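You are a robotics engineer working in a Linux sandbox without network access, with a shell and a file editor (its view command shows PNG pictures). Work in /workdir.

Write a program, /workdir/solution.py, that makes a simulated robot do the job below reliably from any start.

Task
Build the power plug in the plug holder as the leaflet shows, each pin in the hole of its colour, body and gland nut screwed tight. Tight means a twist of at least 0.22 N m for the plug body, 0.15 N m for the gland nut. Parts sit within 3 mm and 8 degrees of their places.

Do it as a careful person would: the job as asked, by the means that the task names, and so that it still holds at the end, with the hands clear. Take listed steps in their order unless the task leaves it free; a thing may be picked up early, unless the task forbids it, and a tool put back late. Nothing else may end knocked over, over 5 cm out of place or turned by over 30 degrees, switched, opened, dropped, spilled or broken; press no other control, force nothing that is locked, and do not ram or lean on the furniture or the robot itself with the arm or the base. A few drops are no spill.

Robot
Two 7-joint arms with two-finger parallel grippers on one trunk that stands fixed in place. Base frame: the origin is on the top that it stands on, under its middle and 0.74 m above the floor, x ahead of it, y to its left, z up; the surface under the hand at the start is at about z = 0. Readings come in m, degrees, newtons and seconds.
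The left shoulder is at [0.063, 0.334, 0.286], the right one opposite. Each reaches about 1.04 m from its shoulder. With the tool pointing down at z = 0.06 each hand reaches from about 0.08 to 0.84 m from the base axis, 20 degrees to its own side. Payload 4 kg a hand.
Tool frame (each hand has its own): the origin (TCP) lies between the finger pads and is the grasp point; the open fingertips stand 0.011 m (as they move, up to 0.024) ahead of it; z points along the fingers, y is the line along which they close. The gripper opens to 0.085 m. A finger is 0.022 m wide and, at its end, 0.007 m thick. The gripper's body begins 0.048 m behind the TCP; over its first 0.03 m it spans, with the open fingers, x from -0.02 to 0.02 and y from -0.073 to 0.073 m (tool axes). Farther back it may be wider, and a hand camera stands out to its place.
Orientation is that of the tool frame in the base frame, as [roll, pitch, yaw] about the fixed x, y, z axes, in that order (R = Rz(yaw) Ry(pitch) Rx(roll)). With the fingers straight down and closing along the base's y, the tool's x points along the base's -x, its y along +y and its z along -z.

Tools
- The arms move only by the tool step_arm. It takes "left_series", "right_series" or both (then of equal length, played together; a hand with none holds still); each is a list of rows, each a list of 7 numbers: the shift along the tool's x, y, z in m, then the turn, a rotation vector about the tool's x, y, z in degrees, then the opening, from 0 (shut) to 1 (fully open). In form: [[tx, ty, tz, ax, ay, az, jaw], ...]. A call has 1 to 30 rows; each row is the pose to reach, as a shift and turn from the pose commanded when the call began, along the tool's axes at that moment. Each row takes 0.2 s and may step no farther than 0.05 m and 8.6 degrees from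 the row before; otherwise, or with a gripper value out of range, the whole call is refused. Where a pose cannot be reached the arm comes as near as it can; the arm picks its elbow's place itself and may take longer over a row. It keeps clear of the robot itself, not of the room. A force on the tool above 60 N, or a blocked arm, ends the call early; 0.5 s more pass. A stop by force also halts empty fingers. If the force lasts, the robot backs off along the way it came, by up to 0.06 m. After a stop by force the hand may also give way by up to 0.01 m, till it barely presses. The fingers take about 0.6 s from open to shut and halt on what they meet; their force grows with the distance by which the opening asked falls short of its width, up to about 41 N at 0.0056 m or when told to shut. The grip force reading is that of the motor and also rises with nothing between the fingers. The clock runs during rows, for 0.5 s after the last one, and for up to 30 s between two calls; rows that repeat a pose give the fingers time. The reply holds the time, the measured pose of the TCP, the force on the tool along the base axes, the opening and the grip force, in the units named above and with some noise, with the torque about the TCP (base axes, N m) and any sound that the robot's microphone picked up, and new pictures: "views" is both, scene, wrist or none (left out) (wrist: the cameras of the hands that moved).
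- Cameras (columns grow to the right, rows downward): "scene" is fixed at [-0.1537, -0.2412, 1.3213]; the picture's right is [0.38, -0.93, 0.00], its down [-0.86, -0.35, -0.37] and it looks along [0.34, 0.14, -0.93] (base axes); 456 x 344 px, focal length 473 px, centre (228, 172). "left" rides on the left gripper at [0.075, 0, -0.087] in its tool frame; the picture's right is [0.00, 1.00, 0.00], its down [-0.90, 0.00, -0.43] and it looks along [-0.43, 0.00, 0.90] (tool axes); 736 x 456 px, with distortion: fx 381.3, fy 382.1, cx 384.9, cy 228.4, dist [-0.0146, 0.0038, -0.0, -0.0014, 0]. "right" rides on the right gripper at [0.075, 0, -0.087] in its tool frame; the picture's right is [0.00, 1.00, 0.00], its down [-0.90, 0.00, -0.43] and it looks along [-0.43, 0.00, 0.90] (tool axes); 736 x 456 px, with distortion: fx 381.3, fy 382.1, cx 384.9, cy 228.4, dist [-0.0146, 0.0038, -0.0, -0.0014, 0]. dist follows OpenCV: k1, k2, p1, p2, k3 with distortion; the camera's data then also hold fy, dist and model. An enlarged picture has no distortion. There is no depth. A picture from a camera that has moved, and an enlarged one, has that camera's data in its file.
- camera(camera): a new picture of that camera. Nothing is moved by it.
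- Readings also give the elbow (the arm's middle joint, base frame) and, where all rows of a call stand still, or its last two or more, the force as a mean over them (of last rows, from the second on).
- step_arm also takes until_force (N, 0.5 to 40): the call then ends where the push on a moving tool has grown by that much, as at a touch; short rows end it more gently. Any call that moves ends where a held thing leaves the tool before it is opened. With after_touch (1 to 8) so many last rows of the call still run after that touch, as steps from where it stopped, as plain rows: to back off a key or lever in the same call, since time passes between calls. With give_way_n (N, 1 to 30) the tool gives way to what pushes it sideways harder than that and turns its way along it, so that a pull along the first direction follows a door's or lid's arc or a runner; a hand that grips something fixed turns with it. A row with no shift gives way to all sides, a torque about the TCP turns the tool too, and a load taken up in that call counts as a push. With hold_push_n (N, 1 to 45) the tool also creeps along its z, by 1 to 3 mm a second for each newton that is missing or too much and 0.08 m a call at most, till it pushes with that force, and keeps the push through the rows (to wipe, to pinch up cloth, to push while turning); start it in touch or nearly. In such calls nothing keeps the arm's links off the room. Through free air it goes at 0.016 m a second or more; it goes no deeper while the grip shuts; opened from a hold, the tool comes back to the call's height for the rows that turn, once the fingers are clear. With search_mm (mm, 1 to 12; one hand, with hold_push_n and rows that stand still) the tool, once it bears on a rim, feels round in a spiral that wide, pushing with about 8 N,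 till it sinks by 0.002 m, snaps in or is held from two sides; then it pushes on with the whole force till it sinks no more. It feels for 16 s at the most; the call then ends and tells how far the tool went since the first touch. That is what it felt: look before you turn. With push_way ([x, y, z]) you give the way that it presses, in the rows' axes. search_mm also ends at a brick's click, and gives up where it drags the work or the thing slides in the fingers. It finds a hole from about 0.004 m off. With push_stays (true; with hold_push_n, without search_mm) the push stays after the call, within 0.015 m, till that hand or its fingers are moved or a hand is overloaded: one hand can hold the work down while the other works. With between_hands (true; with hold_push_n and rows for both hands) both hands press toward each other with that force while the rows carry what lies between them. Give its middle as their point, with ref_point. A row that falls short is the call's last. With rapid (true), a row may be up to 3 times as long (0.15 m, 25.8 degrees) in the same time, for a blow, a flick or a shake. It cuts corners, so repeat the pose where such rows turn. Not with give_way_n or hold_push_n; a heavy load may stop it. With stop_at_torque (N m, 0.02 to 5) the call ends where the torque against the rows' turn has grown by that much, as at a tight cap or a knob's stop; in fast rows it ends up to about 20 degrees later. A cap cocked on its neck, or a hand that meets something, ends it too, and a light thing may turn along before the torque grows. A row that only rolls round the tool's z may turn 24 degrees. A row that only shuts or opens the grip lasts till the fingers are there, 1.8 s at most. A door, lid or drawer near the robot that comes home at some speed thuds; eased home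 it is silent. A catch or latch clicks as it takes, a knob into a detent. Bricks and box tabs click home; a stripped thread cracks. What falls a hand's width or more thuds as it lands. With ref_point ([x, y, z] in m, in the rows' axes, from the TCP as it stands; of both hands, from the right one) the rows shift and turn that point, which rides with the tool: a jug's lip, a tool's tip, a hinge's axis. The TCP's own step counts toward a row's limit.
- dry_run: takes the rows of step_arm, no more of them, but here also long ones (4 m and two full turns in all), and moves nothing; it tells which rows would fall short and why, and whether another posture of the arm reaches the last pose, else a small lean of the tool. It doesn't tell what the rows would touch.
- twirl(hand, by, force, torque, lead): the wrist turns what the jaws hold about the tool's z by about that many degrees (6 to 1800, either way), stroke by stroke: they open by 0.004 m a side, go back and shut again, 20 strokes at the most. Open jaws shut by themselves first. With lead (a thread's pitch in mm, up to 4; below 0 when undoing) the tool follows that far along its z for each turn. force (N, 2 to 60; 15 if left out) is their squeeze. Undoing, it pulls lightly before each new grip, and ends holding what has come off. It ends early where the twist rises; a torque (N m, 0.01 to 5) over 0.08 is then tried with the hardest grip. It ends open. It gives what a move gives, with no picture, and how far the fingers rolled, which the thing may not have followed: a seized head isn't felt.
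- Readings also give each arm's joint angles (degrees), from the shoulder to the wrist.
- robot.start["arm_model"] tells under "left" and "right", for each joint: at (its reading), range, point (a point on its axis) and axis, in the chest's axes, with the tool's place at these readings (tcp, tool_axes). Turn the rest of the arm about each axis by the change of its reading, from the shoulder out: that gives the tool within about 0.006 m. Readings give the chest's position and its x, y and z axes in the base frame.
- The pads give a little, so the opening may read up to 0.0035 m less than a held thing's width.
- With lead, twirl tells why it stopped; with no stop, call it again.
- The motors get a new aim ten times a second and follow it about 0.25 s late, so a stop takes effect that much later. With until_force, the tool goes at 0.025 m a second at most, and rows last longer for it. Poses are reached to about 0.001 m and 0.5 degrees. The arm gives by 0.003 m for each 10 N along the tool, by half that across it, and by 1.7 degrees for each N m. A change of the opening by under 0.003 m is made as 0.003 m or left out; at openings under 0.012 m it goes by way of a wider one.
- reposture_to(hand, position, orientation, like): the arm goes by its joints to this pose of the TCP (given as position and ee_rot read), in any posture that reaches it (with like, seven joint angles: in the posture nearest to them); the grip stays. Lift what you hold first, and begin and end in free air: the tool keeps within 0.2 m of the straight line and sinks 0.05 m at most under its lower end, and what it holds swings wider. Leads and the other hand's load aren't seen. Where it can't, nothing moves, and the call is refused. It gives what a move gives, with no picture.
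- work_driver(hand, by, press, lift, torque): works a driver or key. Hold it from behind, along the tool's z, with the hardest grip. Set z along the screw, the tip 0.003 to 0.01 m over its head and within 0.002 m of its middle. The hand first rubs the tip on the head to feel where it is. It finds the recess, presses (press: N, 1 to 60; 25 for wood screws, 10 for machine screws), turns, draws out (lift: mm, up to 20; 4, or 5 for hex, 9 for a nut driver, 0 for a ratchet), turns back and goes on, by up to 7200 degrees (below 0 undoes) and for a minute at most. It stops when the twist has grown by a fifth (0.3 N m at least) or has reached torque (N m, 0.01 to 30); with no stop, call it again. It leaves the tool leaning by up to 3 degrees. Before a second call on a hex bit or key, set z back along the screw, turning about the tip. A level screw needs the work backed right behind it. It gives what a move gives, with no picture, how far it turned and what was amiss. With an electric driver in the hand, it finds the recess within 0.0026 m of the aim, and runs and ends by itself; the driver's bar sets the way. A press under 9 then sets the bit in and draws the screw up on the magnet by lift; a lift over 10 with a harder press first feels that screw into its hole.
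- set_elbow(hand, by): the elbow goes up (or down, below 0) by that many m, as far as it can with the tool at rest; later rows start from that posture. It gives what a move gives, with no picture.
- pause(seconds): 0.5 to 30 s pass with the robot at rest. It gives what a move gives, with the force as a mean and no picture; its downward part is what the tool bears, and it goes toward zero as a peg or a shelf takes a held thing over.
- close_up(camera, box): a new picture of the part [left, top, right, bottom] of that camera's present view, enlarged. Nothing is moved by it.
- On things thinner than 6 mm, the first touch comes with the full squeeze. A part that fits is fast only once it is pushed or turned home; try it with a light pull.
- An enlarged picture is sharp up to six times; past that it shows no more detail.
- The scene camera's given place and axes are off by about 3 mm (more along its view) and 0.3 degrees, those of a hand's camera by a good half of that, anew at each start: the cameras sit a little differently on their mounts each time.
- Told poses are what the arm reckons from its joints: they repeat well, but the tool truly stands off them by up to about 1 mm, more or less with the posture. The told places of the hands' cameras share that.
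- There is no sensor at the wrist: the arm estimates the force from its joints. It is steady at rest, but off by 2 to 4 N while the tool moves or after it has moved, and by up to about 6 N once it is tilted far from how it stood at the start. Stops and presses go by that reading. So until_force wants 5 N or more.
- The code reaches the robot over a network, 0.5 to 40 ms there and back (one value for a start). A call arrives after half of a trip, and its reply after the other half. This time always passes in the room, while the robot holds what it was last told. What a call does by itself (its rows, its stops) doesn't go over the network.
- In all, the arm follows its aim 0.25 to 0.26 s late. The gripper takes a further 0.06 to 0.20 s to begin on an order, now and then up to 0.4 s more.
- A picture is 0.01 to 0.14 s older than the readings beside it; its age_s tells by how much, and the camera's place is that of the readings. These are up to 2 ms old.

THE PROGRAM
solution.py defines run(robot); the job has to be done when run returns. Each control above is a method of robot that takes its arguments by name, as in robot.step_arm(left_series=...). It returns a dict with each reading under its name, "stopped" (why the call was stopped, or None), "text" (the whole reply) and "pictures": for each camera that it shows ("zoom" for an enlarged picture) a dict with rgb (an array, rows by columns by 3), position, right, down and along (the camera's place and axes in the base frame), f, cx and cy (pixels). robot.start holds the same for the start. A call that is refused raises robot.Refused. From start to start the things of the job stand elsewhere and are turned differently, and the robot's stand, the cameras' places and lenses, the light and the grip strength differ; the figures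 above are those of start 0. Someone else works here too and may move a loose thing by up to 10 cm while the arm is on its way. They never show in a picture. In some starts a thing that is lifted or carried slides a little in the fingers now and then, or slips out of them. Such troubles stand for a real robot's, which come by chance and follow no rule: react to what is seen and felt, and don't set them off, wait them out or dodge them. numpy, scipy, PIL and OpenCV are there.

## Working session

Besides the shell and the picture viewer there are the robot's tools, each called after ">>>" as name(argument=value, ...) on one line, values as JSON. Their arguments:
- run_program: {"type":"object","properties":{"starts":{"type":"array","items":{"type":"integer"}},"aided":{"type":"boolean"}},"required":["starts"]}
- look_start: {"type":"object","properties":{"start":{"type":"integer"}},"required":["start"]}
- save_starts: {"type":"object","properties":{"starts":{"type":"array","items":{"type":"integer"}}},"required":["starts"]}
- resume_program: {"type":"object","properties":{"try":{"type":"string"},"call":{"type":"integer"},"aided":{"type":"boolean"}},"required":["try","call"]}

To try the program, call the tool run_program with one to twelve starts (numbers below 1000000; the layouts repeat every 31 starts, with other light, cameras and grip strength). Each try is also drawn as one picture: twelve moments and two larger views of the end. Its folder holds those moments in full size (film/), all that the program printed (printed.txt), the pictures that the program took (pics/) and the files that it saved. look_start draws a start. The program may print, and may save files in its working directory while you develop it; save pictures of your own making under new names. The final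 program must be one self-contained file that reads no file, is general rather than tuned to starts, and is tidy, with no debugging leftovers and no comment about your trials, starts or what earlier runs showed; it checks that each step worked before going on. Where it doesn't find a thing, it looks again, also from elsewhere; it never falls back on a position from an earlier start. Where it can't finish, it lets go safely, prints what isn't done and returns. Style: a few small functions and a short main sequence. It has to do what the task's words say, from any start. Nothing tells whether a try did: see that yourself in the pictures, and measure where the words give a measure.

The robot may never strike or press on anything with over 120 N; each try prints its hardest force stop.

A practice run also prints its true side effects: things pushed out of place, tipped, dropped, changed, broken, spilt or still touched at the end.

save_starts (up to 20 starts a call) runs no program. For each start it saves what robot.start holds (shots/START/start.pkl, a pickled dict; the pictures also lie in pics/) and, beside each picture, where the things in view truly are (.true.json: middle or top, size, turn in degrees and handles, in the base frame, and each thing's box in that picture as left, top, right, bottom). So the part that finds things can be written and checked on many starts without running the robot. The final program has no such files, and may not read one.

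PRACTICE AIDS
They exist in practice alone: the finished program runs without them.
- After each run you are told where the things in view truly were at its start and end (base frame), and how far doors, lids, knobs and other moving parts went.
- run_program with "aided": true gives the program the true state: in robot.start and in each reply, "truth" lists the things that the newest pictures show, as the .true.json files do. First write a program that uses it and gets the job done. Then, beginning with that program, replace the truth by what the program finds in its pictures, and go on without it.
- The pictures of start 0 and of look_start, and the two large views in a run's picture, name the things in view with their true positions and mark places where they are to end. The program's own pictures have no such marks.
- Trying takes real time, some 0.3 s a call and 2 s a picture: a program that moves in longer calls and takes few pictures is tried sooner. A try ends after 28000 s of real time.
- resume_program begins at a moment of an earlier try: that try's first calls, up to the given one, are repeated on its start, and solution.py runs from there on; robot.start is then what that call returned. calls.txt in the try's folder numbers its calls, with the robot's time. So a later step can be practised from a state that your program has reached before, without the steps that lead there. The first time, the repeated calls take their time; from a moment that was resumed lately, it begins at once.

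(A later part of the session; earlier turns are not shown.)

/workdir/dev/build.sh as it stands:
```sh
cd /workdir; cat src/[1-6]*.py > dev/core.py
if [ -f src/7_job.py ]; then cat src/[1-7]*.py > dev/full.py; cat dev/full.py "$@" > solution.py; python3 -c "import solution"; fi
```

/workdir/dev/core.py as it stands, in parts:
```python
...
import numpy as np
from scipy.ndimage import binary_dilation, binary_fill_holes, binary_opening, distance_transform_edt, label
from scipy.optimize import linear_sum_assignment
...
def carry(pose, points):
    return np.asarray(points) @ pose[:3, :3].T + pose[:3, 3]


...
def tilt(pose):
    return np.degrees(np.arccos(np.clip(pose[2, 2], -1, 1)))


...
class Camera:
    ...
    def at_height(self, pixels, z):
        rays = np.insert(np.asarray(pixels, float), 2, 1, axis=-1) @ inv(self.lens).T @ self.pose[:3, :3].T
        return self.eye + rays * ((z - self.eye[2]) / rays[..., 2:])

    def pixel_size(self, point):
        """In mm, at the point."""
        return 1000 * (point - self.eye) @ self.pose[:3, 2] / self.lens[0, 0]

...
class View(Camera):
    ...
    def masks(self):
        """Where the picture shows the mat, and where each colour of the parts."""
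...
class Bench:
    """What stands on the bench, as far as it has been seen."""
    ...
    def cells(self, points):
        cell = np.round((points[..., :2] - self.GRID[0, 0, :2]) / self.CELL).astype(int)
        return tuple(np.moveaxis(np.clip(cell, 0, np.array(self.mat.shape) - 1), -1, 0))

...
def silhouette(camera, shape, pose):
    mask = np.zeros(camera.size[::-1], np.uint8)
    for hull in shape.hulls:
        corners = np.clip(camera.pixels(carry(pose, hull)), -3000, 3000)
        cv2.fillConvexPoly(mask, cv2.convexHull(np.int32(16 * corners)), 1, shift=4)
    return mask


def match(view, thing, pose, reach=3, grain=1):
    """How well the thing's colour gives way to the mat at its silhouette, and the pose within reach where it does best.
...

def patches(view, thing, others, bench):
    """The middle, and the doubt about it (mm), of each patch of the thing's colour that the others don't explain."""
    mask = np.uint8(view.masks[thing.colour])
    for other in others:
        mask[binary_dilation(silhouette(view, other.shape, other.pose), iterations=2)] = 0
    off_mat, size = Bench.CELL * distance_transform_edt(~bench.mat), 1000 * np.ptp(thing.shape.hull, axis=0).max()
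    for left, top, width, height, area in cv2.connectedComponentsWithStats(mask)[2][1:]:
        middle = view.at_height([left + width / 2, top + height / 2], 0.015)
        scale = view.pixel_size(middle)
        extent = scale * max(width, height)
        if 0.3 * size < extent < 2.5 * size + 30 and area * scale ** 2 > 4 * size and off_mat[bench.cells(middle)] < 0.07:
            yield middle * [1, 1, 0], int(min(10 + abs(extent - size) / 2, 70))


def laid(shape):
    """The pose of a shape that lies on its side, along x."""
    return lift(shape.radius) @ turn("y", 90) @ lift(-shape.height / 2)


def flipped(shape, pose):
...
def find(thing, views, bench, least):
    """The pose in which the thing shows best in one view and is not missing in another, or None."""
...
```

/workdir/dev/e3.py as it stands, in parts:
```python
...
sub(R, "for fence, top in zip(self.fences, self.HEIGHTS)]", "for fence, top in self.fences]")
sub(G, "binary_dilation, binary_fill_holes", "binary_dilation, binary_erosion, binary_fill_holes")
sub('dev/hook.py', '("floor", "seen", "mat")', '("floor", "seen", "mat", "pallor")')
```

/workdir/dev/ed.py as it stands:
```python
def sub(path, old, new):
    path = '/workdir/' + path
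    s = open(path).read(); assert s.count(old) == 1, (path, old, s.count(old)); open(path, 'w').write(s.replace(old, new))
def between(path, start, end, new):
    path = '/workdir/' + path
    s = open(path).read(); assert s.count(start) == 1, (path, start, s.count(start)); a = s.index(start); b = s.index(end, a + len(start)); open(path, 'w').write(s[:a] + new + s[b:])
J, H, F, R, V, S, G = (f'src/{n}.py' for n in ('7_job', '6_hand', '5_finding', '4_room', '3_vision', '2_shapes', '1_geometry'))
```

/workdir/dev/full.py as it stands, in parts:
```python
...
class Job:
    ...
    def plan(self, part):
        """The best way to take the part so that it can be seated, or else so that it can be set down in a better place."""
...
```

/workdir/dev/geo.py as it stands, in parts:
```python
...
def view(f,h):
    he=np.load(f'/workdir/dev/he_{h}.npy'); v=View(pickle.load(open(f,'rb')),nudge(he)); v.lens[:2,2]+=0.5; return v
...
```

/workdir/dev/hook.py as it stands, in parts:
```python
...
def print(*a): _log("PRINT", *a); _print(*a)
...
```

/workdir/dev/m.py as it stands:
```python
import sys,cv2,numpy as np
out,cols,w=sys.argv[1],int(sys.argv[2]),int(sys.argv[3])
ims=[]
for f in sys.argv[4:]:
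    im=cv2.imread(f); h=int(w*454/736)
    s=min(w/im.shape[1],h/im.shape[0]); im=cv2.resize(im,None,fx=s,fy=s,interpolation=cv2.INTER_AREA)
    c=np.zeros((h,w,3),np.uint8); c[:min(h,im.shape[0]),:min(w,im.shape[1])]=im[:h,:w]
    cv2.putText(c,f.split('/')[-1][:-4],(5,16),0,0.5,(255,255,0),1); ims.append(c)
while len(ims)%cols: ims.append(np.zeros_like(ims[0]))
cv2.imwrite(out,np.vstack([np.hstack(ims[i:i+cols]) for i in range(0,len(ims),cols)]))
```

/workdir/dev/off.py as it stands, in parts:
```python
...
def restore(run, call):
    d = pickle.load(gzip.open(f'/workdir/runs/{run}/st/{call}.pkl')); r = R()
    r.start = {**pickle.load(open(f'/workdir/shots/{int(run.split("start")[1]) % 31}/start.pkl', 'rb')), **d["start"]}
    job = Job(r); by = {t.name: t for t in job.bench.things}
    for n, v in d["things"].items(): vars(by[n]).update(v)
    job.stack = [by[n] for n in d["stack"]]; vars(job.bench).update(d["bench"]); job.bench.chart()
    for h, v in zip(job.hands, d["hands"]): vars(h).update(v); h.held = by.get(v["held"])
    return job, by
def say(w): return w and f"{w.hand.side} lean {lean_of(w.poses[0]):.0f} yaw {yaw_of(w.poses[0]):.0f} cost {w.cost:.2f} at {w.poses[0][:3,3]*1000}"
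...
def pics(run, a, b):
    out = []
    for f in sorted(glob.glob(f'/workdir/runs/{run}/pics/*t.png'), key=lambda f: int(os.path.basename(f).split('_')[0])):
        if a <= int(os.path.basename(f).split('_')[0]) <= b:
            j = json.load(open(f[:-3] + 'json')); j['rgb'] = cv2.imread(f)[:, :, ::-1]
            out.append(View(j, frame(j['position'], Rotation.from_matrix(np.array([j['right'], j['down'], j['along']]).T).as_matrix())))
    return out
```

```bash
cd /workdir && ls runs/055_start81/pics | tr '\n' ' ' | cut -c1-3000; ls runs/055_start81
```

```text
000_left.json 000_left.png 000_right.json 000_right.png 000_scene.json 000_scene.png 003_left.json 003_left.png 007_right.json 007_right.png 015_left.json 015_left.png 020_left.json 020_left.png 025_left.json 025_left.png 030_left.json 030_left.png 035_left.json 035_left.png 039_zoom.json 039_zoom.png 048_zoom.json 048_zoom.png 052_zoom.json 052_zoom.png 055_zoom.json 055_zoom.png 064_zoom.json 064_zoom.png 065_zoom.json 065_zoom.png 073_zoom.json 073_zoom.png 074_zoom.json 074_zoom.png 078_zoom.json 078_zoom.png 081_zoom.json 081_zoom.png 085_zoom.json 085_zoom.png 093_zoom.json 093_zoom.png 094_zoom.json 094_zoom.png 1007_left.json 1007_left.png 1010_left.json 1010_left.png 1013_left.json 1013_left.png 1022_right.json 1022_right.png 1029_left.json 1029_left.png 1035_left.json 1035_left.png 103_zoom.json 103_zoom.png 1043_left.json 1043_left.png 1047_left.json 1047_left.png 104_zoom.json 104_zoom.png 1051_left.json 1051_left.png 1055_left.json 1055_left.png 1059_left.json 1059_left.png 1062_left.json 1062_left.png 1066_left.json 1066_left.png 1070_zoom.json 1070_zoom.png 1074_left.json 1074_left.png 1078_left.json 1078_left.png 1082_left.json 1082_left.png 1086_left.json 1086_left.png 1090_left.json 1090_left.png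 1094_left.json 1094_left.png 1098_left.json 1098_left.png 1101_left.json 1101_left.png 1104_left.json 1104_left.png 1112_right.json 1112_right.png 1121_left.json 1121_left.png 1129_right.json 1129_right.png 114_zoom.json 114_zoom.png 117_zoom.json 117_zoom.png 129_left.json 129_left.png 132_left.json 132_left.png 136_left.json 136_left.png 140_left.json 140_left.png 145_left.json 145_left.png 150_left.json 150_left.png 160_zoom.json 160_zoom.png 164_right.json 164_right.png 167_right.json 167_right.png 171_right.json 171_right.png 175_right.json 175_right.png 180_right.json 180_right.png 184_right.json 184_right.png 193_left.json 193_left.png 196_left.json 196_left.png 200_left.json 200_left.png 207_right.json 207_right.png 216_left.json 216_left.png 225_right.json 225_right.png 229_zoom.json 229_zoom.png 230_zoom.json 230_zoom.png 234_right.json 234_right.png 238_right.json 238_right.png 243_right.json 243_right.png 247_right.json 247_right.png 251_right.json 251_right.png 256_right.json 256_right.png 264_left.json 264_left.png 268_left.json 268_left.png 271_left.json 271_left.png 278_right.json 278_right.png 287_left.json 287_left.png 291_left.json 291_left.png 297_left.json 297_left.png 306_left.json 306_left.png 310_left.json 310_left.png 314_left.json 314_left.png 319_left.json 319_left.png 323_left.json 323_left.png 326_left.json 326_left.png 329_left.json 329_left.png 337_right.json 337_right.png 345_left.json 345_left.png 349_zoom.json 349_zoom.png 353_left.json 353_left.png 357_left.json 357_left.png 361_left.json 361_left.png 366_left.json 366_left.png 370_left.json 370_left.png 374_left.json 374_left.png 378_left.json 378_left.png 381_left.json 381_left.png 385_left.json 385_left.png 392_right.json 392_right.png 400_left.json
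calls.txt
film
film.png
log.txt
o001_glance.jpg
o002_glance.jpg
o003_glance.jpg
o004_glance.jpg
o005_glance.jpg
o006_glance.jpg
o007_glance.jpg
o008_rack.jpg
o009_sight_shell.jpg
o010_sight_shell.jpg
o011_sight_shell.jpg
o012_held_shell.jpg
o013_stack.jpg
o014_insert.jpg
o015_stack.jpg
o016_check_shell.jpg
o017_sight_carrier.jpg
o018_sight_carrier.jpg
o019_sight_carrier.jpg
o020_held_carrier.jpg
o021_stack.jpg
o022_insert.jpg
o023_stack.jpg
o024_check_carrier.jpg
o025_sight_green_pin.jpg
o026_sight_green_pin.jpg
o027_glance.jpg
o028_glance.jpg
o029_glance.jpg
o030_glance.jpg
o031_glance.jpg
o032_glance.jpg
o033_sight_green_pin.jpg
o034_glance.jpg
o035_glance.jpg
o036_glance.jpg
o037_glance.jpg
o038_glance.jpg
o039_glance.jpg
o040_glance.jpg
o041_glance.jpg
o042_glance.jpg
o043_glance.jpg
o044_glance.jpg
o045_glance.jpg
o046_stack.jpg
o047_check.jpg
o048_glance.jpg
o049_glance.jpg
o050_glance.jpg
o051_glance.jpg
o052_glance.jpg
o053_glance.jpg
o054_glance.jpg
o055_glance.jpg
o056_glance.jpg
o057_glance.jpg
o058_glance.jpg
o059_glance.jpg
o060_glance.jpg
o061_glance.jpg
o062_glance.jpg
o063_glance.jpg
o064_glance.jpg
o065_glance.jpg
o066_glance.jpg
o067_glance.jpg
o068_glance.jpg
o069_glance.jpg
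o070_sight_green_pin.jpg
o071_glance.jpg
o072_glance.jpg
o073_glance.jpg
o074_glance.jpg
o075_glance.jpg
o076_glance.jpg
o077_glance.jpg
o078_glance.jpg
o079_glance.jpg
o080_glance.jpg
o081_glance.jpg
o082_glance.jpg
o083_stack.jpg
o084_check.jpg
o085_glance.jpg
o086_glance.jpg
o087_glance.jpg
o088_glance.jpg
o089_glance.jpg
o090_glance.jpg
o091_glance.jpg
o092_glance.jpg
o093_glance.jpg
o094_glance.jpg
o095_glance.jpg
o096_glance.jpg
o097_glance.jpg
o098_glance.jpg
o099_glance.jpg
o100_glance.jpg
o101_glance.jpg
o102_glance.jpg
o103_glance.jpg
o104_stack.jpg
o105_check.jpg
o106_glance.jpg
o107_glance.jpg
o108_glance.jpg
o109_glance.jpg
o110_glance.jpg
o111_glance.jpg
o112_glance.jpg
o113_glance.jpg
o114_glance.jpg
o115_glance.jpg
o116_glance.jpg
o117_glance.jpg
o118_glance.jpg
o119_glance.jpg
o120_glance.jpg
o121_glance.jpg
o122_glance.jpg
o123_glance.jpg
o124_glance.jpg
o125_glance.jpg
o126_glance.jpg
o127_glance.jpg
o128_glance.jpg
o129_glance.jpg
o130_glance.jpg
o131_glance.jpg
o132_glance.jpg
o133_glance.jpg
o134_glance.jpg
o135_glance.jpg
o136_glance.jpg
o137_glance.jpg
o138_glance.jpg
o139_glance.jpg
o140_stack.jpg
o141_check.jpg
o142_glance.jpg
o143_glance.jpg
o144_glance.jpg
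o145_glance.jpg
o146_glance.jpg
o147_glance.jpg
o148_glance.jpg
o149_glance.jpg
o150_glance.jpg
o151_glance.jpg
o152_glance.jpg
o153_glance.jpg
o154_glance.jpg
o155_glance.jpg
o156_glance.jpg
o157_glance.jpg
o158_glance.jpg
o159_glance.jpg
o160_glance.jpg
o161_glance.jpg
o162_glance.jpg
o163_glance.jpg
o164_stack.jpg
o165_check.jpg
o166_glance.jpg
o167_glance.jpg
o168_glance.jpg
o169_glance.jpg
o170_glance.jpg
o171_glance.jpg
o172_glance.jpg
o173_glance.jpg
o174_glance.jpg
o175_glance.jpg
o176_glance.jpg
o177_glance.jpg
o178_glance.jpg
o179_glance.jpg
o180_glance.jpg
o181_sight_green_pin.jpg
o182_glance.jpg
o183_glance.jpg
o184_glance.jpg
o185_glance.jpg
o186_glance.jpg
o187_glance.jpg
o188_glance.jpg
o189_glance.jpg
o190_glance.jpg
o191_glance.jpg
o192_glance.jpg
o193_glance.jpg
o194_stack.jpg
o195_check.jpg
o196_glance.jpg
o197_glance.jpg
o198_glance.jpg
o199_glance.jpg
o200_glance.jpg
o201_glance.jpg
o202_glance.jpg
o203_glance.jpg
o204_glance.jpg
o205_glance.jpg
o206_glance.jpg
o207_glance.jpg
o208_glance.jpg
o209_glance.jpg
o210_glance.jpg
o211_glance.jpg
o212_glance.jpg
o213_glance.jpg
o214_glance.jpg
o215_sight_green_pin.jpg
o216_glance.jpg
o217_glance.jpg
o218_glance.jpg
o219_glance.jpg
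o220_glance.jpg
o221_glance.jpg
o222_glance.jpg
o223_glance.jpg
o224_glance.jpg
o225_glance.jpg
o226_glance.jpg
o227_glance.jpg
pics
printed.txt
solution.py
st
```

```bash
cd /workdir && python3 dev/m.py dev/a.png 2 736 runs/055_start81/pics/129_left.png runs/055_start81/pics/132_left.png runs/055_start81/pics/136_left.png runs/055_start81/pics/140_left.png; sed -n '/green pin slipped/,/can.t be found/p' runs/055_start81/log.txt | cut -c1-200 | head -40
```

```text
 170.7 #101 PRINT Trying again: the green pin slipped out of the fingers.
 170.7 #101 STATE find_again green pin
 179.2 #104    travel left glide  8.5s [ 73.   2.  -2.  94.  25.  77. -79.] off [ 1.  1. -0.  0.]
 185.4 #107    travel left glide  5.2s [ 29.  23.  -9.  68. -18. 102. 121.] off [-5. -8.  3. -2.]
 191.7 #110    travel left glide  5.3s [ 93.  44.  31.  34.   3.  98. -70.] off [  9.  30. -22.   8.]
 199.1 #114    travel left glide  6.4s [ 59.  28. -20.  62. -15.  97. 102.] off [-13. -25.  11.  -8.]
 206.4 #118    travel left glide  6.3s [ 28. -32.  -6. 117.  11.  74. -35.] off [ 6.  2.  2. -4.]
 214.0 #122    travel left glide  6.6s [ 85. -10.  32. 104. -15.  99. 126.] off [45. 38.  3. -8.]
 215.0 #124 search 6 green pin [514. 258.   7.] tilt 90; true [422.  15.   6.] yaw -127 tilt 87  [[-2.0, -1.0, 0.8], [0.6, -0.6, -1.1]] [3.5s]
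 215.0 #124 plan green pin None [0.1s]
 215.0 #124 plan green pin None [0.1s]
 239.1 #130    travel right JOINTS  24.1s [ 67.  57.   9.  49.  16.  63. -68.] off [ 0.  1. -1.  0.]
 240.1 #132 sight green pin False o33 [0.15, 0.16, 0.08, 0.09, 0.1, 0.12, 0.1, 0.11, 0.16, 0.11, 0.12, 0.13, 0.11, 0.16, 0.21, 0.16, 0.11, 0.12, 0.09, 0.11, 0.14, 0.14, 0.14, 0.09, 0.1, 0.12, 0.18, 0.
 240.1 #132 STATE find_again green pin
 244.6 #134    travel right JOINTS  4.5s [ 60.  50.   0.  19.  16.  92. -37.] off [ 1.  4. -3.  1.]
 248.1 #137    travel right glide  2.4s [ 40.  48. -23.  25.   6.  86.  28.] off [ -5. -25.  22.  -5.]
 252.8 #140    travel right glide  3.7s [ 19. -32.  -9. 117.   7.  73. -29.] off [-3. -1. -1.  2.]
 260.0 #144    travel right glide  6.2s [ 76.  -9.  25. 104. -16.  99. 128.] off [37. 31.  2. -6.]
 267.5 #148    travel right glide  6.5s [ 96.  45.  42.  34.  -5.  98. -68.] off [ 11.  40. -30.  10.]
 275.0 #152    travel right glide  6.5s [ 66.  26.  -5.  62. -21.  99. 107.] off [ -6. -11.   5.  -3.]
 291.4 #160    travel left JOINTS  15.4s [  2. -41. -10. 118.  17.  94. -67.] off [-3. -0. -1.  2.]
 295.8 #163    travel left glide  3.4s [ 30.   8. -53.  91.  32.  82. -87.] off [-43. -50.   7.  -7.]
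 300.0 #166    travel left glide  3.2s [  3. -21.  -7. 112.  21.  80. -72.] off [-36. -20.  -9.  16.]
 311.9 #173    travel right JOINTS  10.9s [  1. -42.  -9. 118.  17.  94. -66.] off [-3. -0. -1.  2.]
 328.5 #181    travel left JOINTS  15.6s [ 10. -22.  -9. 113. -27.  81.  74.] off [ 0. -0.  0.  0.]
 347.7 #189    travel right JOINTS  18.2s [ 10. -22.  -9. 113. -27.  81.  74.] off [-0.  0. -0.  0.]
 348.7 #191 search 12 green pin NONE true [422.  15.   6.] yaw -127 tilt 87  [[-2.0, -1.0, 0.8], [0.8, -0.6, -1.4]] [8.7s]
 348.7 #191 PRINT Trying again: the green pin can't be found.
```

View /workdir/dev/a.png

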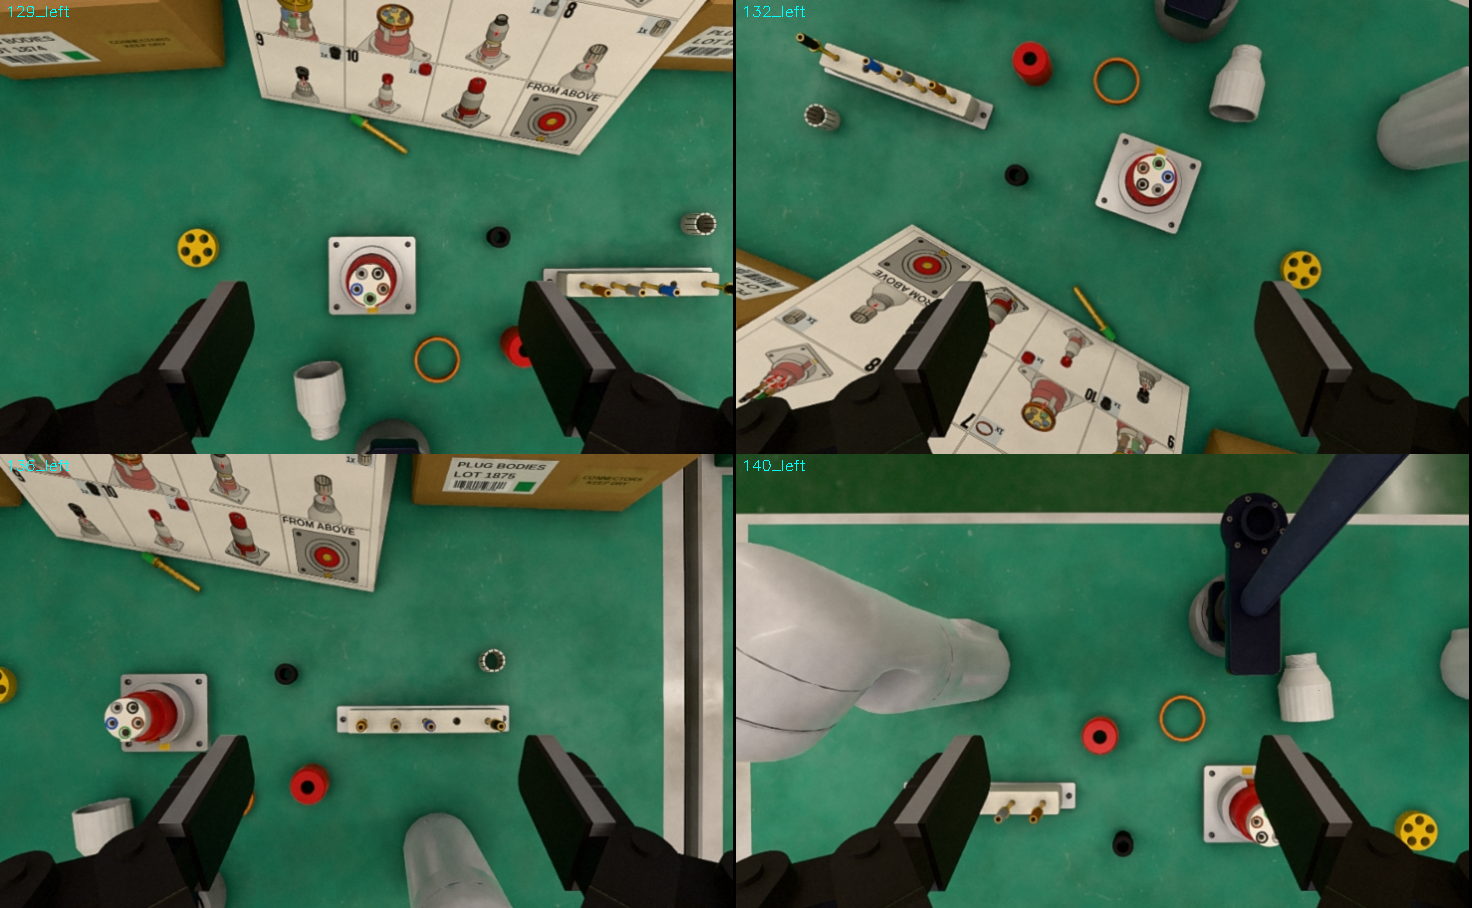

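```bash
cd /workdir/dev && python3 - <<'E'
from ed import *
between(F, 'def patches(', 'def laid(', '''def patches(view, thing, others, bench):
    """The middle, and the doubt about it (mm), of each patch of the thing's colour that the others don't explain.

    A patch that runs into what stands round the mat is also cut off at the mat's edge."""
    mask = np.uint8(view.masks[thing.colour])
    for other in others:
        mask[binary_dilation(silhouette(view, other.shape, other.pose), iterations=2)] = 0
    off_mat, size = Bench.CELL * distance_transform_edt(~bench.mat), 1000 * np.ptp(thing.shape.hull, axis=0).max()
    inland = binary_erosion(bench.mat)[bench.cells(view.at_height(np.indices(view.size).T, 0))]
    boxes = np.vstack([cv2.connectedComponentsWithStats(some)[2][1:] for some in (mask, mask * inland)])
    for left, top, width, height, area in np.unique(boxes, axis=0):
        middle = view.at_height([left + width / 2, top + height / 2], 0.015)
        scale = view.pixel_size(middle)
        extent = scale * max(width, height)
        if 0.3 * size < extent < 2.5 * size + 30 and area * scale ** 2 > 4 * size and off_mat[bench.cells(middle)] < 0.07:
            yield middle * [1, 1, 0], int(min(10 + abs(extent - size) / 2, 70))


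''')
sub(G, 'binary_dilation, binary_fill_holes', 'binary_dilation, binary_erosion, binary_fill_holes')
E
cd .. && sh dev/build.sh dev/hook.py && cd dev && cat > t19.py <<'E'
from off import *
import time
job, by = restore('055_start81', 101)
views = pics('055_start81', 129, 150)
p = by['green pin']
for n in range(1, 4):
    t=time.time(); pose = find(p, views[:n], job.bench, 0.15); print(n, time.time()-t, pose is not None and (carry(pose,(0,0,.042))*1000, tilt(pose), [match(v,p,pose)[0] for v in views]))
p.pose = pose; p.fell=True
print(say(job.plan(p)))
E
python3 t19.py
```

```text
1 0.33455729484558105 (array([424.71,  14.33,   6.7 ]), np.float64(89.99999999999999), [0.7447580099105835, 0.736937403678894, 0.6674636006355286, 0.0, 0.6902799606323242, 0.0])
2 0.690305233001709 (array([422.23,  17.91,   6.7 ]), np.float64(89.99999999999999), [0.7302587032318115, 0.7585536241531372, 0.6859079599380493, 0.0, 0.6953651309013367, 0.0])
3 1.0235414505004883 (array([422.23,  17.91,   6.7 ]), np.float64(89.99999999999999), [0.7302587032318115, 0.7585536241531372, 0.6859079599380493, 0.0, 0.6953651309013367, 0.0])
left lean 45 yaw 56 cost 1.95 at [396.54 -20.44  25.89]
```

```bash
cd /workdir && python3 dev/m.py dev/a.png 2 736 runs/055_start88/pics/067_right.png $(ls runs/055_start88/pics/0[7-9]*t.png | head -5); sed -n '/slipped/,/can.t be found/p' runs/055_start88/log.txt | cut -c1-200 | head -30; grep -B8 -m1 slipped runs/055_start88/log.txt | cut -c1-200
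```

```text
 104.0 #48  PRINT Trying again: the shell slipped out of the fingers.
 104.0 #48  STATE find_again shell
 110.0 #51     travel right JOINTS  6.0s [ 92.  41.   2.  36.  25. 102. -86.] off [ 1.  2. -1.  0.]
 115.6 #54     travel right glide  4.6s [ 45.  40. -43.  48.   4.  88.  63.] off [-12. -33.  22. -11.]
 121.0 #57     travel right glide  4.4s [ 12. -33. -11. 117.   3.  73. -23.] off [-10.  -3.  -5.   8.]
 128.3 #61     travel right glide  6.2s [ 66.  -8.  17. 104. -17. 100. 129.] off [27. 23.  2. -5.]
 136.0 #65     travel right glide  6.7s [ 94.  45.  37.  33.  -2.  98. -69.] off [ 10.  36. -26.   9.]
 143.5 #69     travel right glide  6.5s [ 62.  27. -12.  62. -19.  98. 105.] off [-10. -18.   7.  -5.]
 160.1 #77     travel left JOINTS  15.6s [  2. -42. -10. 118.  17.  94. -67.] off [-2. -0. -0.  2.]
 165.4 #80     travel left glide  4.3s [ 29.   7. -53.  92.  31.  81. -86.] off [-44. -50.   6.  -6.]
 170.7 #83     travel left glide  4.3s [  1. -20.  -8. 112.  21.  80. -72.] off [-38. -21.  -9.  16.]
 183.7 #90     travel right JOINTS  12.0s [  4. -41.  -9. 118.  18.  94. -68.] off [-1.  0. -0.  1.]
 184.7 #92  search 10 shell [-73.  40.  30.] tilt 90; true [-73.  39.  28.] yaw -27 tilt 89  [[-1.2, 0.4, 4.0], [0.1, -0.4, -1.5]] [8.1s]
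 184.7 #92  plan shell None [0.0s]
 184.7 #92  plan shell None [0.1s]
 184.7 #92  STATE find_again shell
 201.6 #93     travel right glide  16.9s [  45.   14.  -57.   86.   12.   86. -102.] off [-42. -55.  12. -13.]
 220.6 #101    travel left JOINTS  18.0s [136.   0.  -5.  96.   0.  84.  80.] off [-6. -6. -0. -0.]
 221.6 #103    travel left JOINTS  0.0s [136.   0.  -5.  96.   0.  84.  80.] off [ 51.  -6. -24. 158.]
 221.6 #103 PRINT No look at [0.28, -0.26]: no clear route for the left arm.
 242.6 #107    travel left JOINTS  21.0s [ 73.  26.   7.  63. -27. 101. 111.] off [ 1.  2. -1.  1.]
 249.8 #111    travel left glide  6.2s [ 59. -32.   4. 117.  23.  81. -56.] off [-14.  -4.  -5.  10.]
 257.1 #115    travel left glide  6.3s [139. -29.  57. 105.  -1.  94.  94.] off [100.  63.  17. -39.]
 265.9 #119    travel left glide  7.8s [  3. -42.  -9. 118.  17.  94. -67.] off [-2. -0. -0.  1.]
 271.0 #122    travel left glide  4.1s [ 30.   7. -52.  92.  31.  81. -86.] off [-43. -49.   6.  -6.]
 276.1 #125    travel left glide  4.1s [  3. -20.  -7. 112.  21.  80. -73.] off [-36. -20.  -8.  15.]
 288.9 #132    travel right JOINTS  11.8s [  4. -41.  -9. 118.  18.  94. -68.] off [-1. -0. -0.  0.]
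 306.2 #140    travel left JOINTS  16.3s [ 10. -22.  -9. 113. -27.  81.  74.] off [-0.  0. -0.  1.]
 326.5 #148    travel right JOINTS  19.3s [ 10. -22.  -9. 113. -27.  82.  74.] off [0. 0. 0. 0.]
 327.5 #150 search 11 shell NONE true [-73.  39.  28.] yaw -27 tilt 89  [[-1.3, 0.4, 3.9], [0.1, -0.4, -1.5]] [23.2s]
  74.0 #34  read_rack o8 [0.67] [ 1.4  2.1 -0.5 -0.1 -0.1  0.1] [('green', -148), ('brown', -34), ('black', -186), ('grey ', -72), ('blue ', -110)] [0.4s]
  74.0 #34  STATE build_in shell
  74.0 #34  plan shell right lean 0 yaw -62 cost 0.28 at [251.06 115.49  51.06] [0.5s]
  87.9 #38     travel right JOINTS  13.9s [63. 31. -6. 90.  4. 59. 48.] off [-1. -2.  1. -1.]
  88.9 #40  sight shell True o9 [0.57, 0.59, 0.56, 0.54] [ 0.  -0.  -0.1 -0.  -0.  -0. ] [250.  114.7  31. ] yaw -8.5 tilt 0 true [252. 115.  32.] yaw -8 tilt 0 [1.6s]
  92.6 #43  sight shell True o10 [0.6] [ 0.1 -0.3  0.1  0.   0.1 -0. ] [250.1 114.4  31.2] yaw -8.5 tilt 0 true [252. 115.  32.] yaw -8 tilt 0 [0.1s]
 104.0 #48     step_arm STOP stopped in row 21 (right hand): the held thing left the tool [-1.1  0.9 -0.7] z 0.1124 []
 104.0 #48     travel right glide  5.1s [  94.   53.   39.   68.  -32.   70. -105.] off [ 20.  42. -35.  32.]
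 104.0 #48  PRINT Trying again: the shell slipped out of the fingers.
```

View /workdir/dev/a.png

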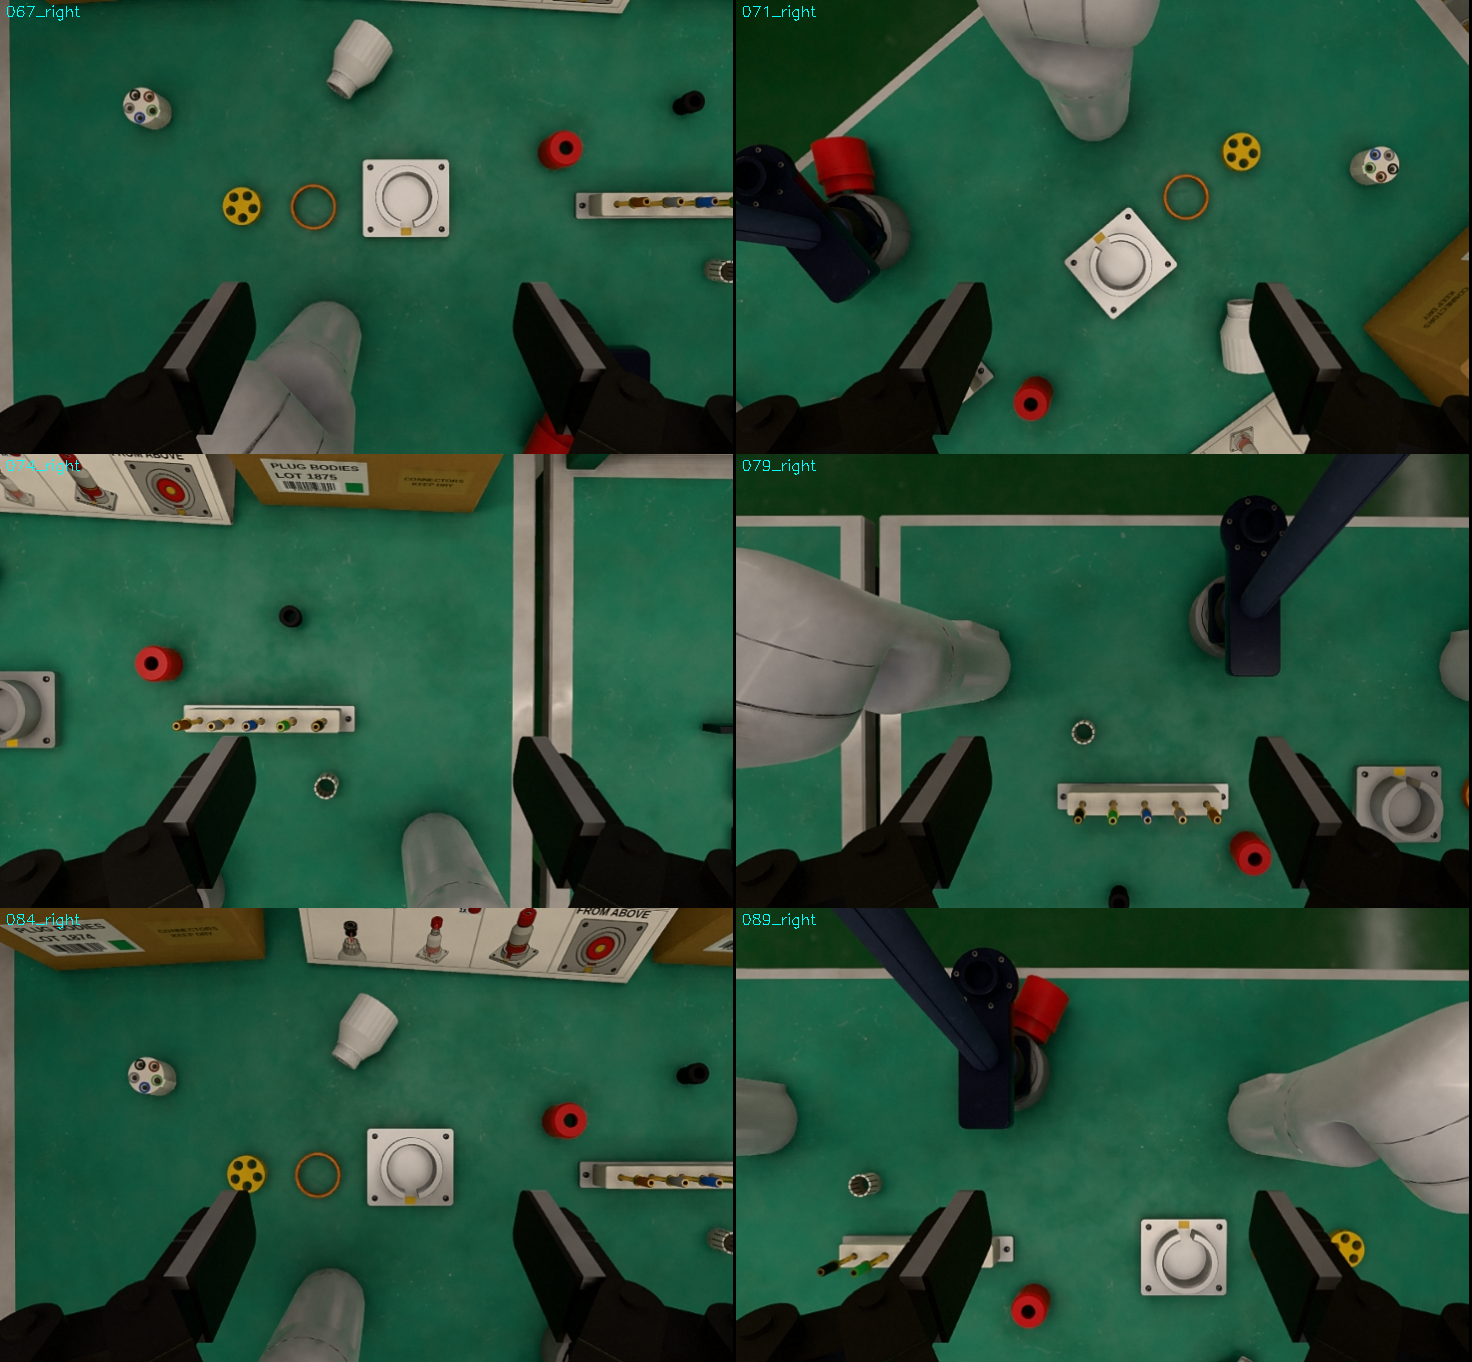

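```bash
cd /workdir && sed -n '/STATE build_in body/,$p' runs/055_start87/log.txt | grep -v "travel" | cut -c1-210 | head -30; ls runs/055_start87/st; ls runs/055_start87/pics | head -20
```

```text
 424.8 #274 STATE build_in body
 424.8 #274 plan body None [0.0s]
 424.8 #274 plan body None [0.1s]
 430.1 #278 sight body True o79 [0.64] [-0.2  0.5  0.4  0.6 -0.1  0. ] [436.6 407.   29.7] yaw 97.0 tilt 90 true [438. 408.  30.] yaw -3 tilt 90 [0.1s]
 430.1 #278 STATE shove body
 447.6 #284 shove body to [468. 333.  28.] right lean -45 yaw -150 cost 2.65 at [467.98 332.8   27.9 ] [1.0s]
 447.6 #284 STATE find_again body
 562.9 #337 search 11 body [ 501. -104.   29.] tilt 90; true [506. 322.  30.] yaw -82 tilt 90  [[-0.9, -0.3, 2.4], [2.7, -0.8, -3.5]] [22.6s]
 562.9 #337 plan body left lean -30 yaw -263 cost 1.69 at [ 494.68 -112.67   41.7 ] [0.8s]
 576.5 #340 sight body True o91 [0.16, 0.21, 0.32, 0.27, 0.21, 0.2, 0.18, 0.17, 0.23, 0.18, 0.32, 0.14, 0.18, 0.19, 0.17, 0.2, 0.21, 0.16, 0.18, 0.16, 0.16, 0.38, 0.24, 0.24, 0.18, 0.2, 0.2, 0.16, 0.21, 0.23, 0
 576.5 #340 plan body left lean 29 yaw 87 cost 0.98 at [495.62 -96.33  41.97] [1.0s]
 583.6 #343 sight body False o92 [0.16, 0.18, 0.14, 0.23, 0.23, 0.16, 0.24, 0.18, 0.15, 0.19, 0.23, 0.19, 0.2, 0.12, 0.18, 0.16, 0.2, 0.14, 0.22, 0.17, 0.18, 0.17, 0.19, 0.16, 0.31, 0.18, 0.12, 0.09, 0.2, 0.19,
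 583.6 #343 STATE find_again body
 616.3 #360 search 5 body [504. 321.  29.] tilt 90; true [506. 322.  30.] yaw -82 tilt 90  [[-0.9, -0.3, 2.4], [2.7, -0.8, -3.5]] [4.4s]
 616.3 #360 plan body None [0.1s]
 632.9 #367 sight body True o98 [0.64, 0.3, 0.18, 0.16, 0.16, 0.19, 0.19, 0.24, 0.23, 0.19, 0.64, 0.64, 0.24, 0.25, 0.2, 0.2, 0.18, 0.14, 0.23, 0.19, 0.23, 0.2, 0.16, 0.18, 0.17, 0.15, 0.19, 0.24, 0.26, 0.27, 0
 632.9 #367 STATE shove body
 632.9 #367 shove TROUBLE neither hand has room there 
 632.9 #367 PRINT Trying again: neither hand has room there.
 632.9 #367 STATE find_again body
 678.8 #389 search 5 body [504. 321.  29.] tilt 90; true [506. 322.  30.] yaw -82 tilt 90  [[-0.9, -0.3, 2.4], [2.7, -0.8, -3.5]] [5.0s]
 678.8 #389 plan body None [0.1s]
 695.1 #396 sight body True o104 [0.64, 0.33, 0.19, 0.19, 0.16, 0.2, 0.23, 0.21, 0.18, 0.18, 0.64, 0.64, 0.24, 0.2, 0.19, 0.17, 0.15, 0.13, 0.2, 0.19, 0.22, 0.21, 0.19, 0.21, 0.17, 0.16, 0.18, 0.25, 0.3, 0.28, 
 695.1 #396 STATE shove body
 695.1 #396 shove TROUBLE neither hand has room there 
 695.1 #396 PRINT Trying again: neither hand has room there.
 695.1 #396 STATE find_again body
 799.7 #444 search 11 body [ 500. -104.   29.] tilt 90; true [506. 322.  30.] yaw -82 tilt 90  [[-0.9, -0.3, 2.4], [2.7, -0.8, -3.5]] [21.0s]
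 799.7 #444 plan body left lean -30 yaw -263 cost 1.23 at [ 493.84 -113.29   41.7 ] [0.8s]
 814.2 #447 sight body True o116 [0.17, 0.2, 0.32, 0.28, 0.2, 0.16, 0.15, 0.16, 0.21, 0.19, 0.31, 0.12, 0.18, 0.19, 0.15, 0.21, 0.19, 0.16, 0.19, 0.15, 0.16, 0.36, 0.26, 0.23, 0.18, 0.2, 0.18, 0.16, 0.21, 0.23,
113.pkl
135.pkl
157.pkl
179.pkl
201.pkl
232.pkl
254.pkl
274.pkl
278.pkl
284.pkl
33.pkl
343.pkl
367.pkl
396.pkl
450.pkl
519.pkl
541.pkl
569.pkl
598.pkl
62.pkl
626.pkl
654.pkl
88.pkl
000_left.json
000_left.png
000_right.json
000_right.png
000_scene.json
000_scene.png
003_left.json
003_left.png
006_right.json
006_right.png
017_left.json
017_left.png
022_left.json
022_left.png
027_left.json
027_left.png
032_left.json
032_left.png
037_left.json
037_left.png
```

```bash
cd /workdir && cat dev/t13.py dev/t14.py dev/feas.py | head -120
```

```text
from off import *
def park(job):
    for h in job.hands: h.reply = {**h.reply, f"{h.side}_joint angles": np.degrees(Hand.PARKED)}; h.parked = True
def why(h, run, openings, ignore):
    balls = np.vstack([Fingers(o).balls() for o in openings]); run = np.array(run)
    g = h.bench.gap(carry_balls(run, balls), ignore)
    q = h.arm.guesses(run[:1], 5); out = f"{h.side} room {g.min()*1000:.0f}(ball {g.min(0).argmin() % len(Fingers(0).balls())})"
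    if g.min() < 0: return out
    for p in run:
        q, good = h.arm.solve(np.array(5 * [p]), q); a, t = h.gaps(q, balls, h.other.balls(Hand.PARKED), ignore)
        k = np.argmax(np.minimum(a[:, 0] + 0.012, a[:, 1:].min(1)) + good)
        out += f" | {'ok' if good[k] else 'IK'} {a[k,0]*1000:.0f} {a[k,1]*1000:.0f} {a[k,2:].min()*1000:.0f}"
    return out
if __name__ == "__main__":
    job, by = restore("051_start60", max(int(os.path.basename(f)[:-4]) for f in glob.glob("/workdir/runs/051_start60/st/*"))); park(job)
    part = by["body"]; part.pose = part.place; print(job.holder.pose[:3, 3], [h.arm.base for h in job.hands])
    grip = frame(part.pose[:3, 3]) @ lift(part.hold + Fingers(part.width).tip)
    for yaw in range(0, 360, 15):
        print(yaw, *[why(h, [grip @ pointing(yaw, 0), lift(0.089) @ grip @ pointing(yaw, 0)], [part.width, part.loose], [*job.stack, part]).ljust(60) for h in job.hands])
from feas import *

job, by = load(30)
for p in job.parts[:9]: p.pose = p.place; job.stack.append(p)
p = by["body"]; print(p.centre, job.holder.pose[:3, 3], p.pose[:3, 2]); b = job.bench
p.cramped = True
def blockers(run, opening, ignore):
    balls = carry_balls(np.array(run), Fingers(opening).balls()); pts = balls[..., :3]; cells = b.cells(balls); out = {}
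    for i, (f, top) in enumerate(b.fences): out[f"f{i}"] = corner_gap(f[cells], pts[..., 2] - top) - balls[..., 3]
    for t in b.others(ignore): out[t.name] = t.gap(pts) - balls[..., 3]
    out["floor"] = pts[..., 2] - balls[..., 3]
    return " ".join(f"{k}:{v.min()*1000:.0f}(b{v.min(0).argmin()})" for k, v in out.items() if v.min() < 0 and "pin" not in k)
for lean in (0, 45, -45):
    for tool in p.grasps(lean)[:1]:
        for roll in (0, -15, 15, -30, 30):
            t = p.pose @ turn("z", roll) @ inv(p.pose) @ tool
            print(lean, round(yaw_of(t)), roll, blockers([t], p.loose, [p]))
for bearing in (90, 270):
    lane = frame(p.centre * [1, 1, 0]) @ turn("z", bearing)
    back = carry(inv(lane) @ p.pose, p.shape.hull)[:, 0].min() - 0.025
    track = lane @ [*(frame((x, 0, 0)) for x in np.linspace(0.06 - 0.03, back, 6)), frame((back, 0, 0.04)), frame((back, 0, 0.1))]
    print("goal room", b.room(carry(lane, [(l, 0, 0) for l in (0.06, 0.11, 0.17)]), b.things))
    for yaw in range(0, 360, 90):
        for lean in (0, -45, 45):
            print(bearing, yaw, lean, blockers(track @ frame((0, 0, 0.002 + abs(lean) / 5000)) @ pointing(yaw, lean) @ lift(-Fingers(0).tip), 0, [p]))
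from off import *
import time
RUNS = {}
for d in sorted(glob.glob('/workdir/runs/0[45]*_start*')):
    if glob.glob(d + '/st/*.pkl') and os.path.basename(d)[:3] >= '046' and os.path.basename(d)[:3] != '048': RUNS.setdefault(int(d.split('start')[1]) % 31, os.path.basename(d))
class Got(Exception): pass
def load(layout):
    run = RUNS[layout]; first = min(int(os.path.basename(f)[:-4]) for f in glob.glob(f'/workdir/runs/{run}/st/*'))
    job, by = restore(run, first); b = job.bench; mat = b.mat; b.pallor = b.pallor * 0
    for v in pics(run, 1, first):
        px = v.pixels(b.GRID); b.pallor += v.shows(px) * sample(v.masks["light"] - v.masks["yellow"], px)
    b.chart()
    for h in job.hands:
        h.reply = {**h.reply, f"{h.side}_joint angles": np.degrees(Hand.PARKED), f"{h.side}_opening": 0.085}; h.parked = True
        def travel(way, h=h):
            h.route(way.posture); raise Got(way)
        h.travel = travel
    return job, by
def attempt(job, f, *a):
    for n in range(6):
        try: f(*a); return "?"
        except Got as g: return "ok" + "r" * n
        except Trouble as t:
            if "route" not in str(t): return "NO"
    return "NOROUTE"
def pickable(job, p):
    for h in job.hands: h.barred, h.unreached = [], []
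    p.cramped = False; out = ""
    for n in range(8):
        w = job.plan(p)
        if not w and not p.cramped: p.cramped = True; out += "c"; continue
        if not w:
            pose = p.pose; r = attempt(job, lambda: (setattr(p, "pose", pose), job.shove(p))); p.pose = pose; return out + "shove-" + r
        try: w.hand.travel(w)
        except Got: return out + "ok"
        except Trouble: out += "r"
    return out + "NOROUTE"
def draw(job):
    b = job.bench; im = np.zeros(b.mat.shape + (3,), np.uint8); im[b.mat] = (60, 120, 0); im[b.covered()] = (200, 200, 200)
    im[b.fences[0][0] < 0] = (0, 150, 150); im[b.fences[4][0] < 0] = (0, 0, 150); im[b.fences[3][0] < 0] = (0, 0, 220)
    return cv2.resize(im[::-1, ::-1][25:115, 25:190], None, fx=2, fy=2, interpolation=cv2.INTER_NEAREST)
if __name__ == "__main__":
    if sys.argv[1] == "maps":
        ims = [cv2.putText(draw(load(l)[0]), str(l), (5, 170), 0, 0.6, (255, 255, 255)) for l in sorted(RUNS)]; ims += [ims[0] * 0] * (-len(ims) % 5)
        cv2.imwrite("a.png", np.vstack([np.hstack(ims[i:i + 5]) for i in range(0, len(ims), 5)])); sys.exit()
    for layout in (sorted(RUNS)[int(sys.argv[1][1]):: 2] if sys.argv[1][0] == "h" else map(int, sys.argv[1:])):
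        t = time.time(); job, by = load(layout); notes = []
        for p in job.parts:
            r = pickable(job, p)
            if r != "ok": notes.append(f"{p.name}:{r}")
            p.pose = p.place; p.on_plug = True
            job.hands[0].parked = False; r = attempt(job, job.check, p) if p.name in ("shell", "nut") else "ok"; job.hands[0].parked = True
            if r != "ok": notes.append(f"check {p.name}:{r}")
            if p.shape is RING:
                for bearing in range(0, 360, 30):
                    p.pose = p.place @ hooked(bearing); r = attempt(job, job.unhook, p)
                    if r != "ok": notes.append(f"unhook{bearing}:{r}")
                p.pose = p.place; r = attempt(job, job.press_home, p)
                if r != "ok": notes.append(f"press:{r}")
            if p.thread:
                r = attempt(job, job.screw, p); p.tight = True; p.pose = p.place
                if r != "ok": notes.append(f"screw {p.name}:{r}")
            job.stack.append(p)
        print(layout, notes, f"{time.time() - t:.0f}s", flush=True)
```

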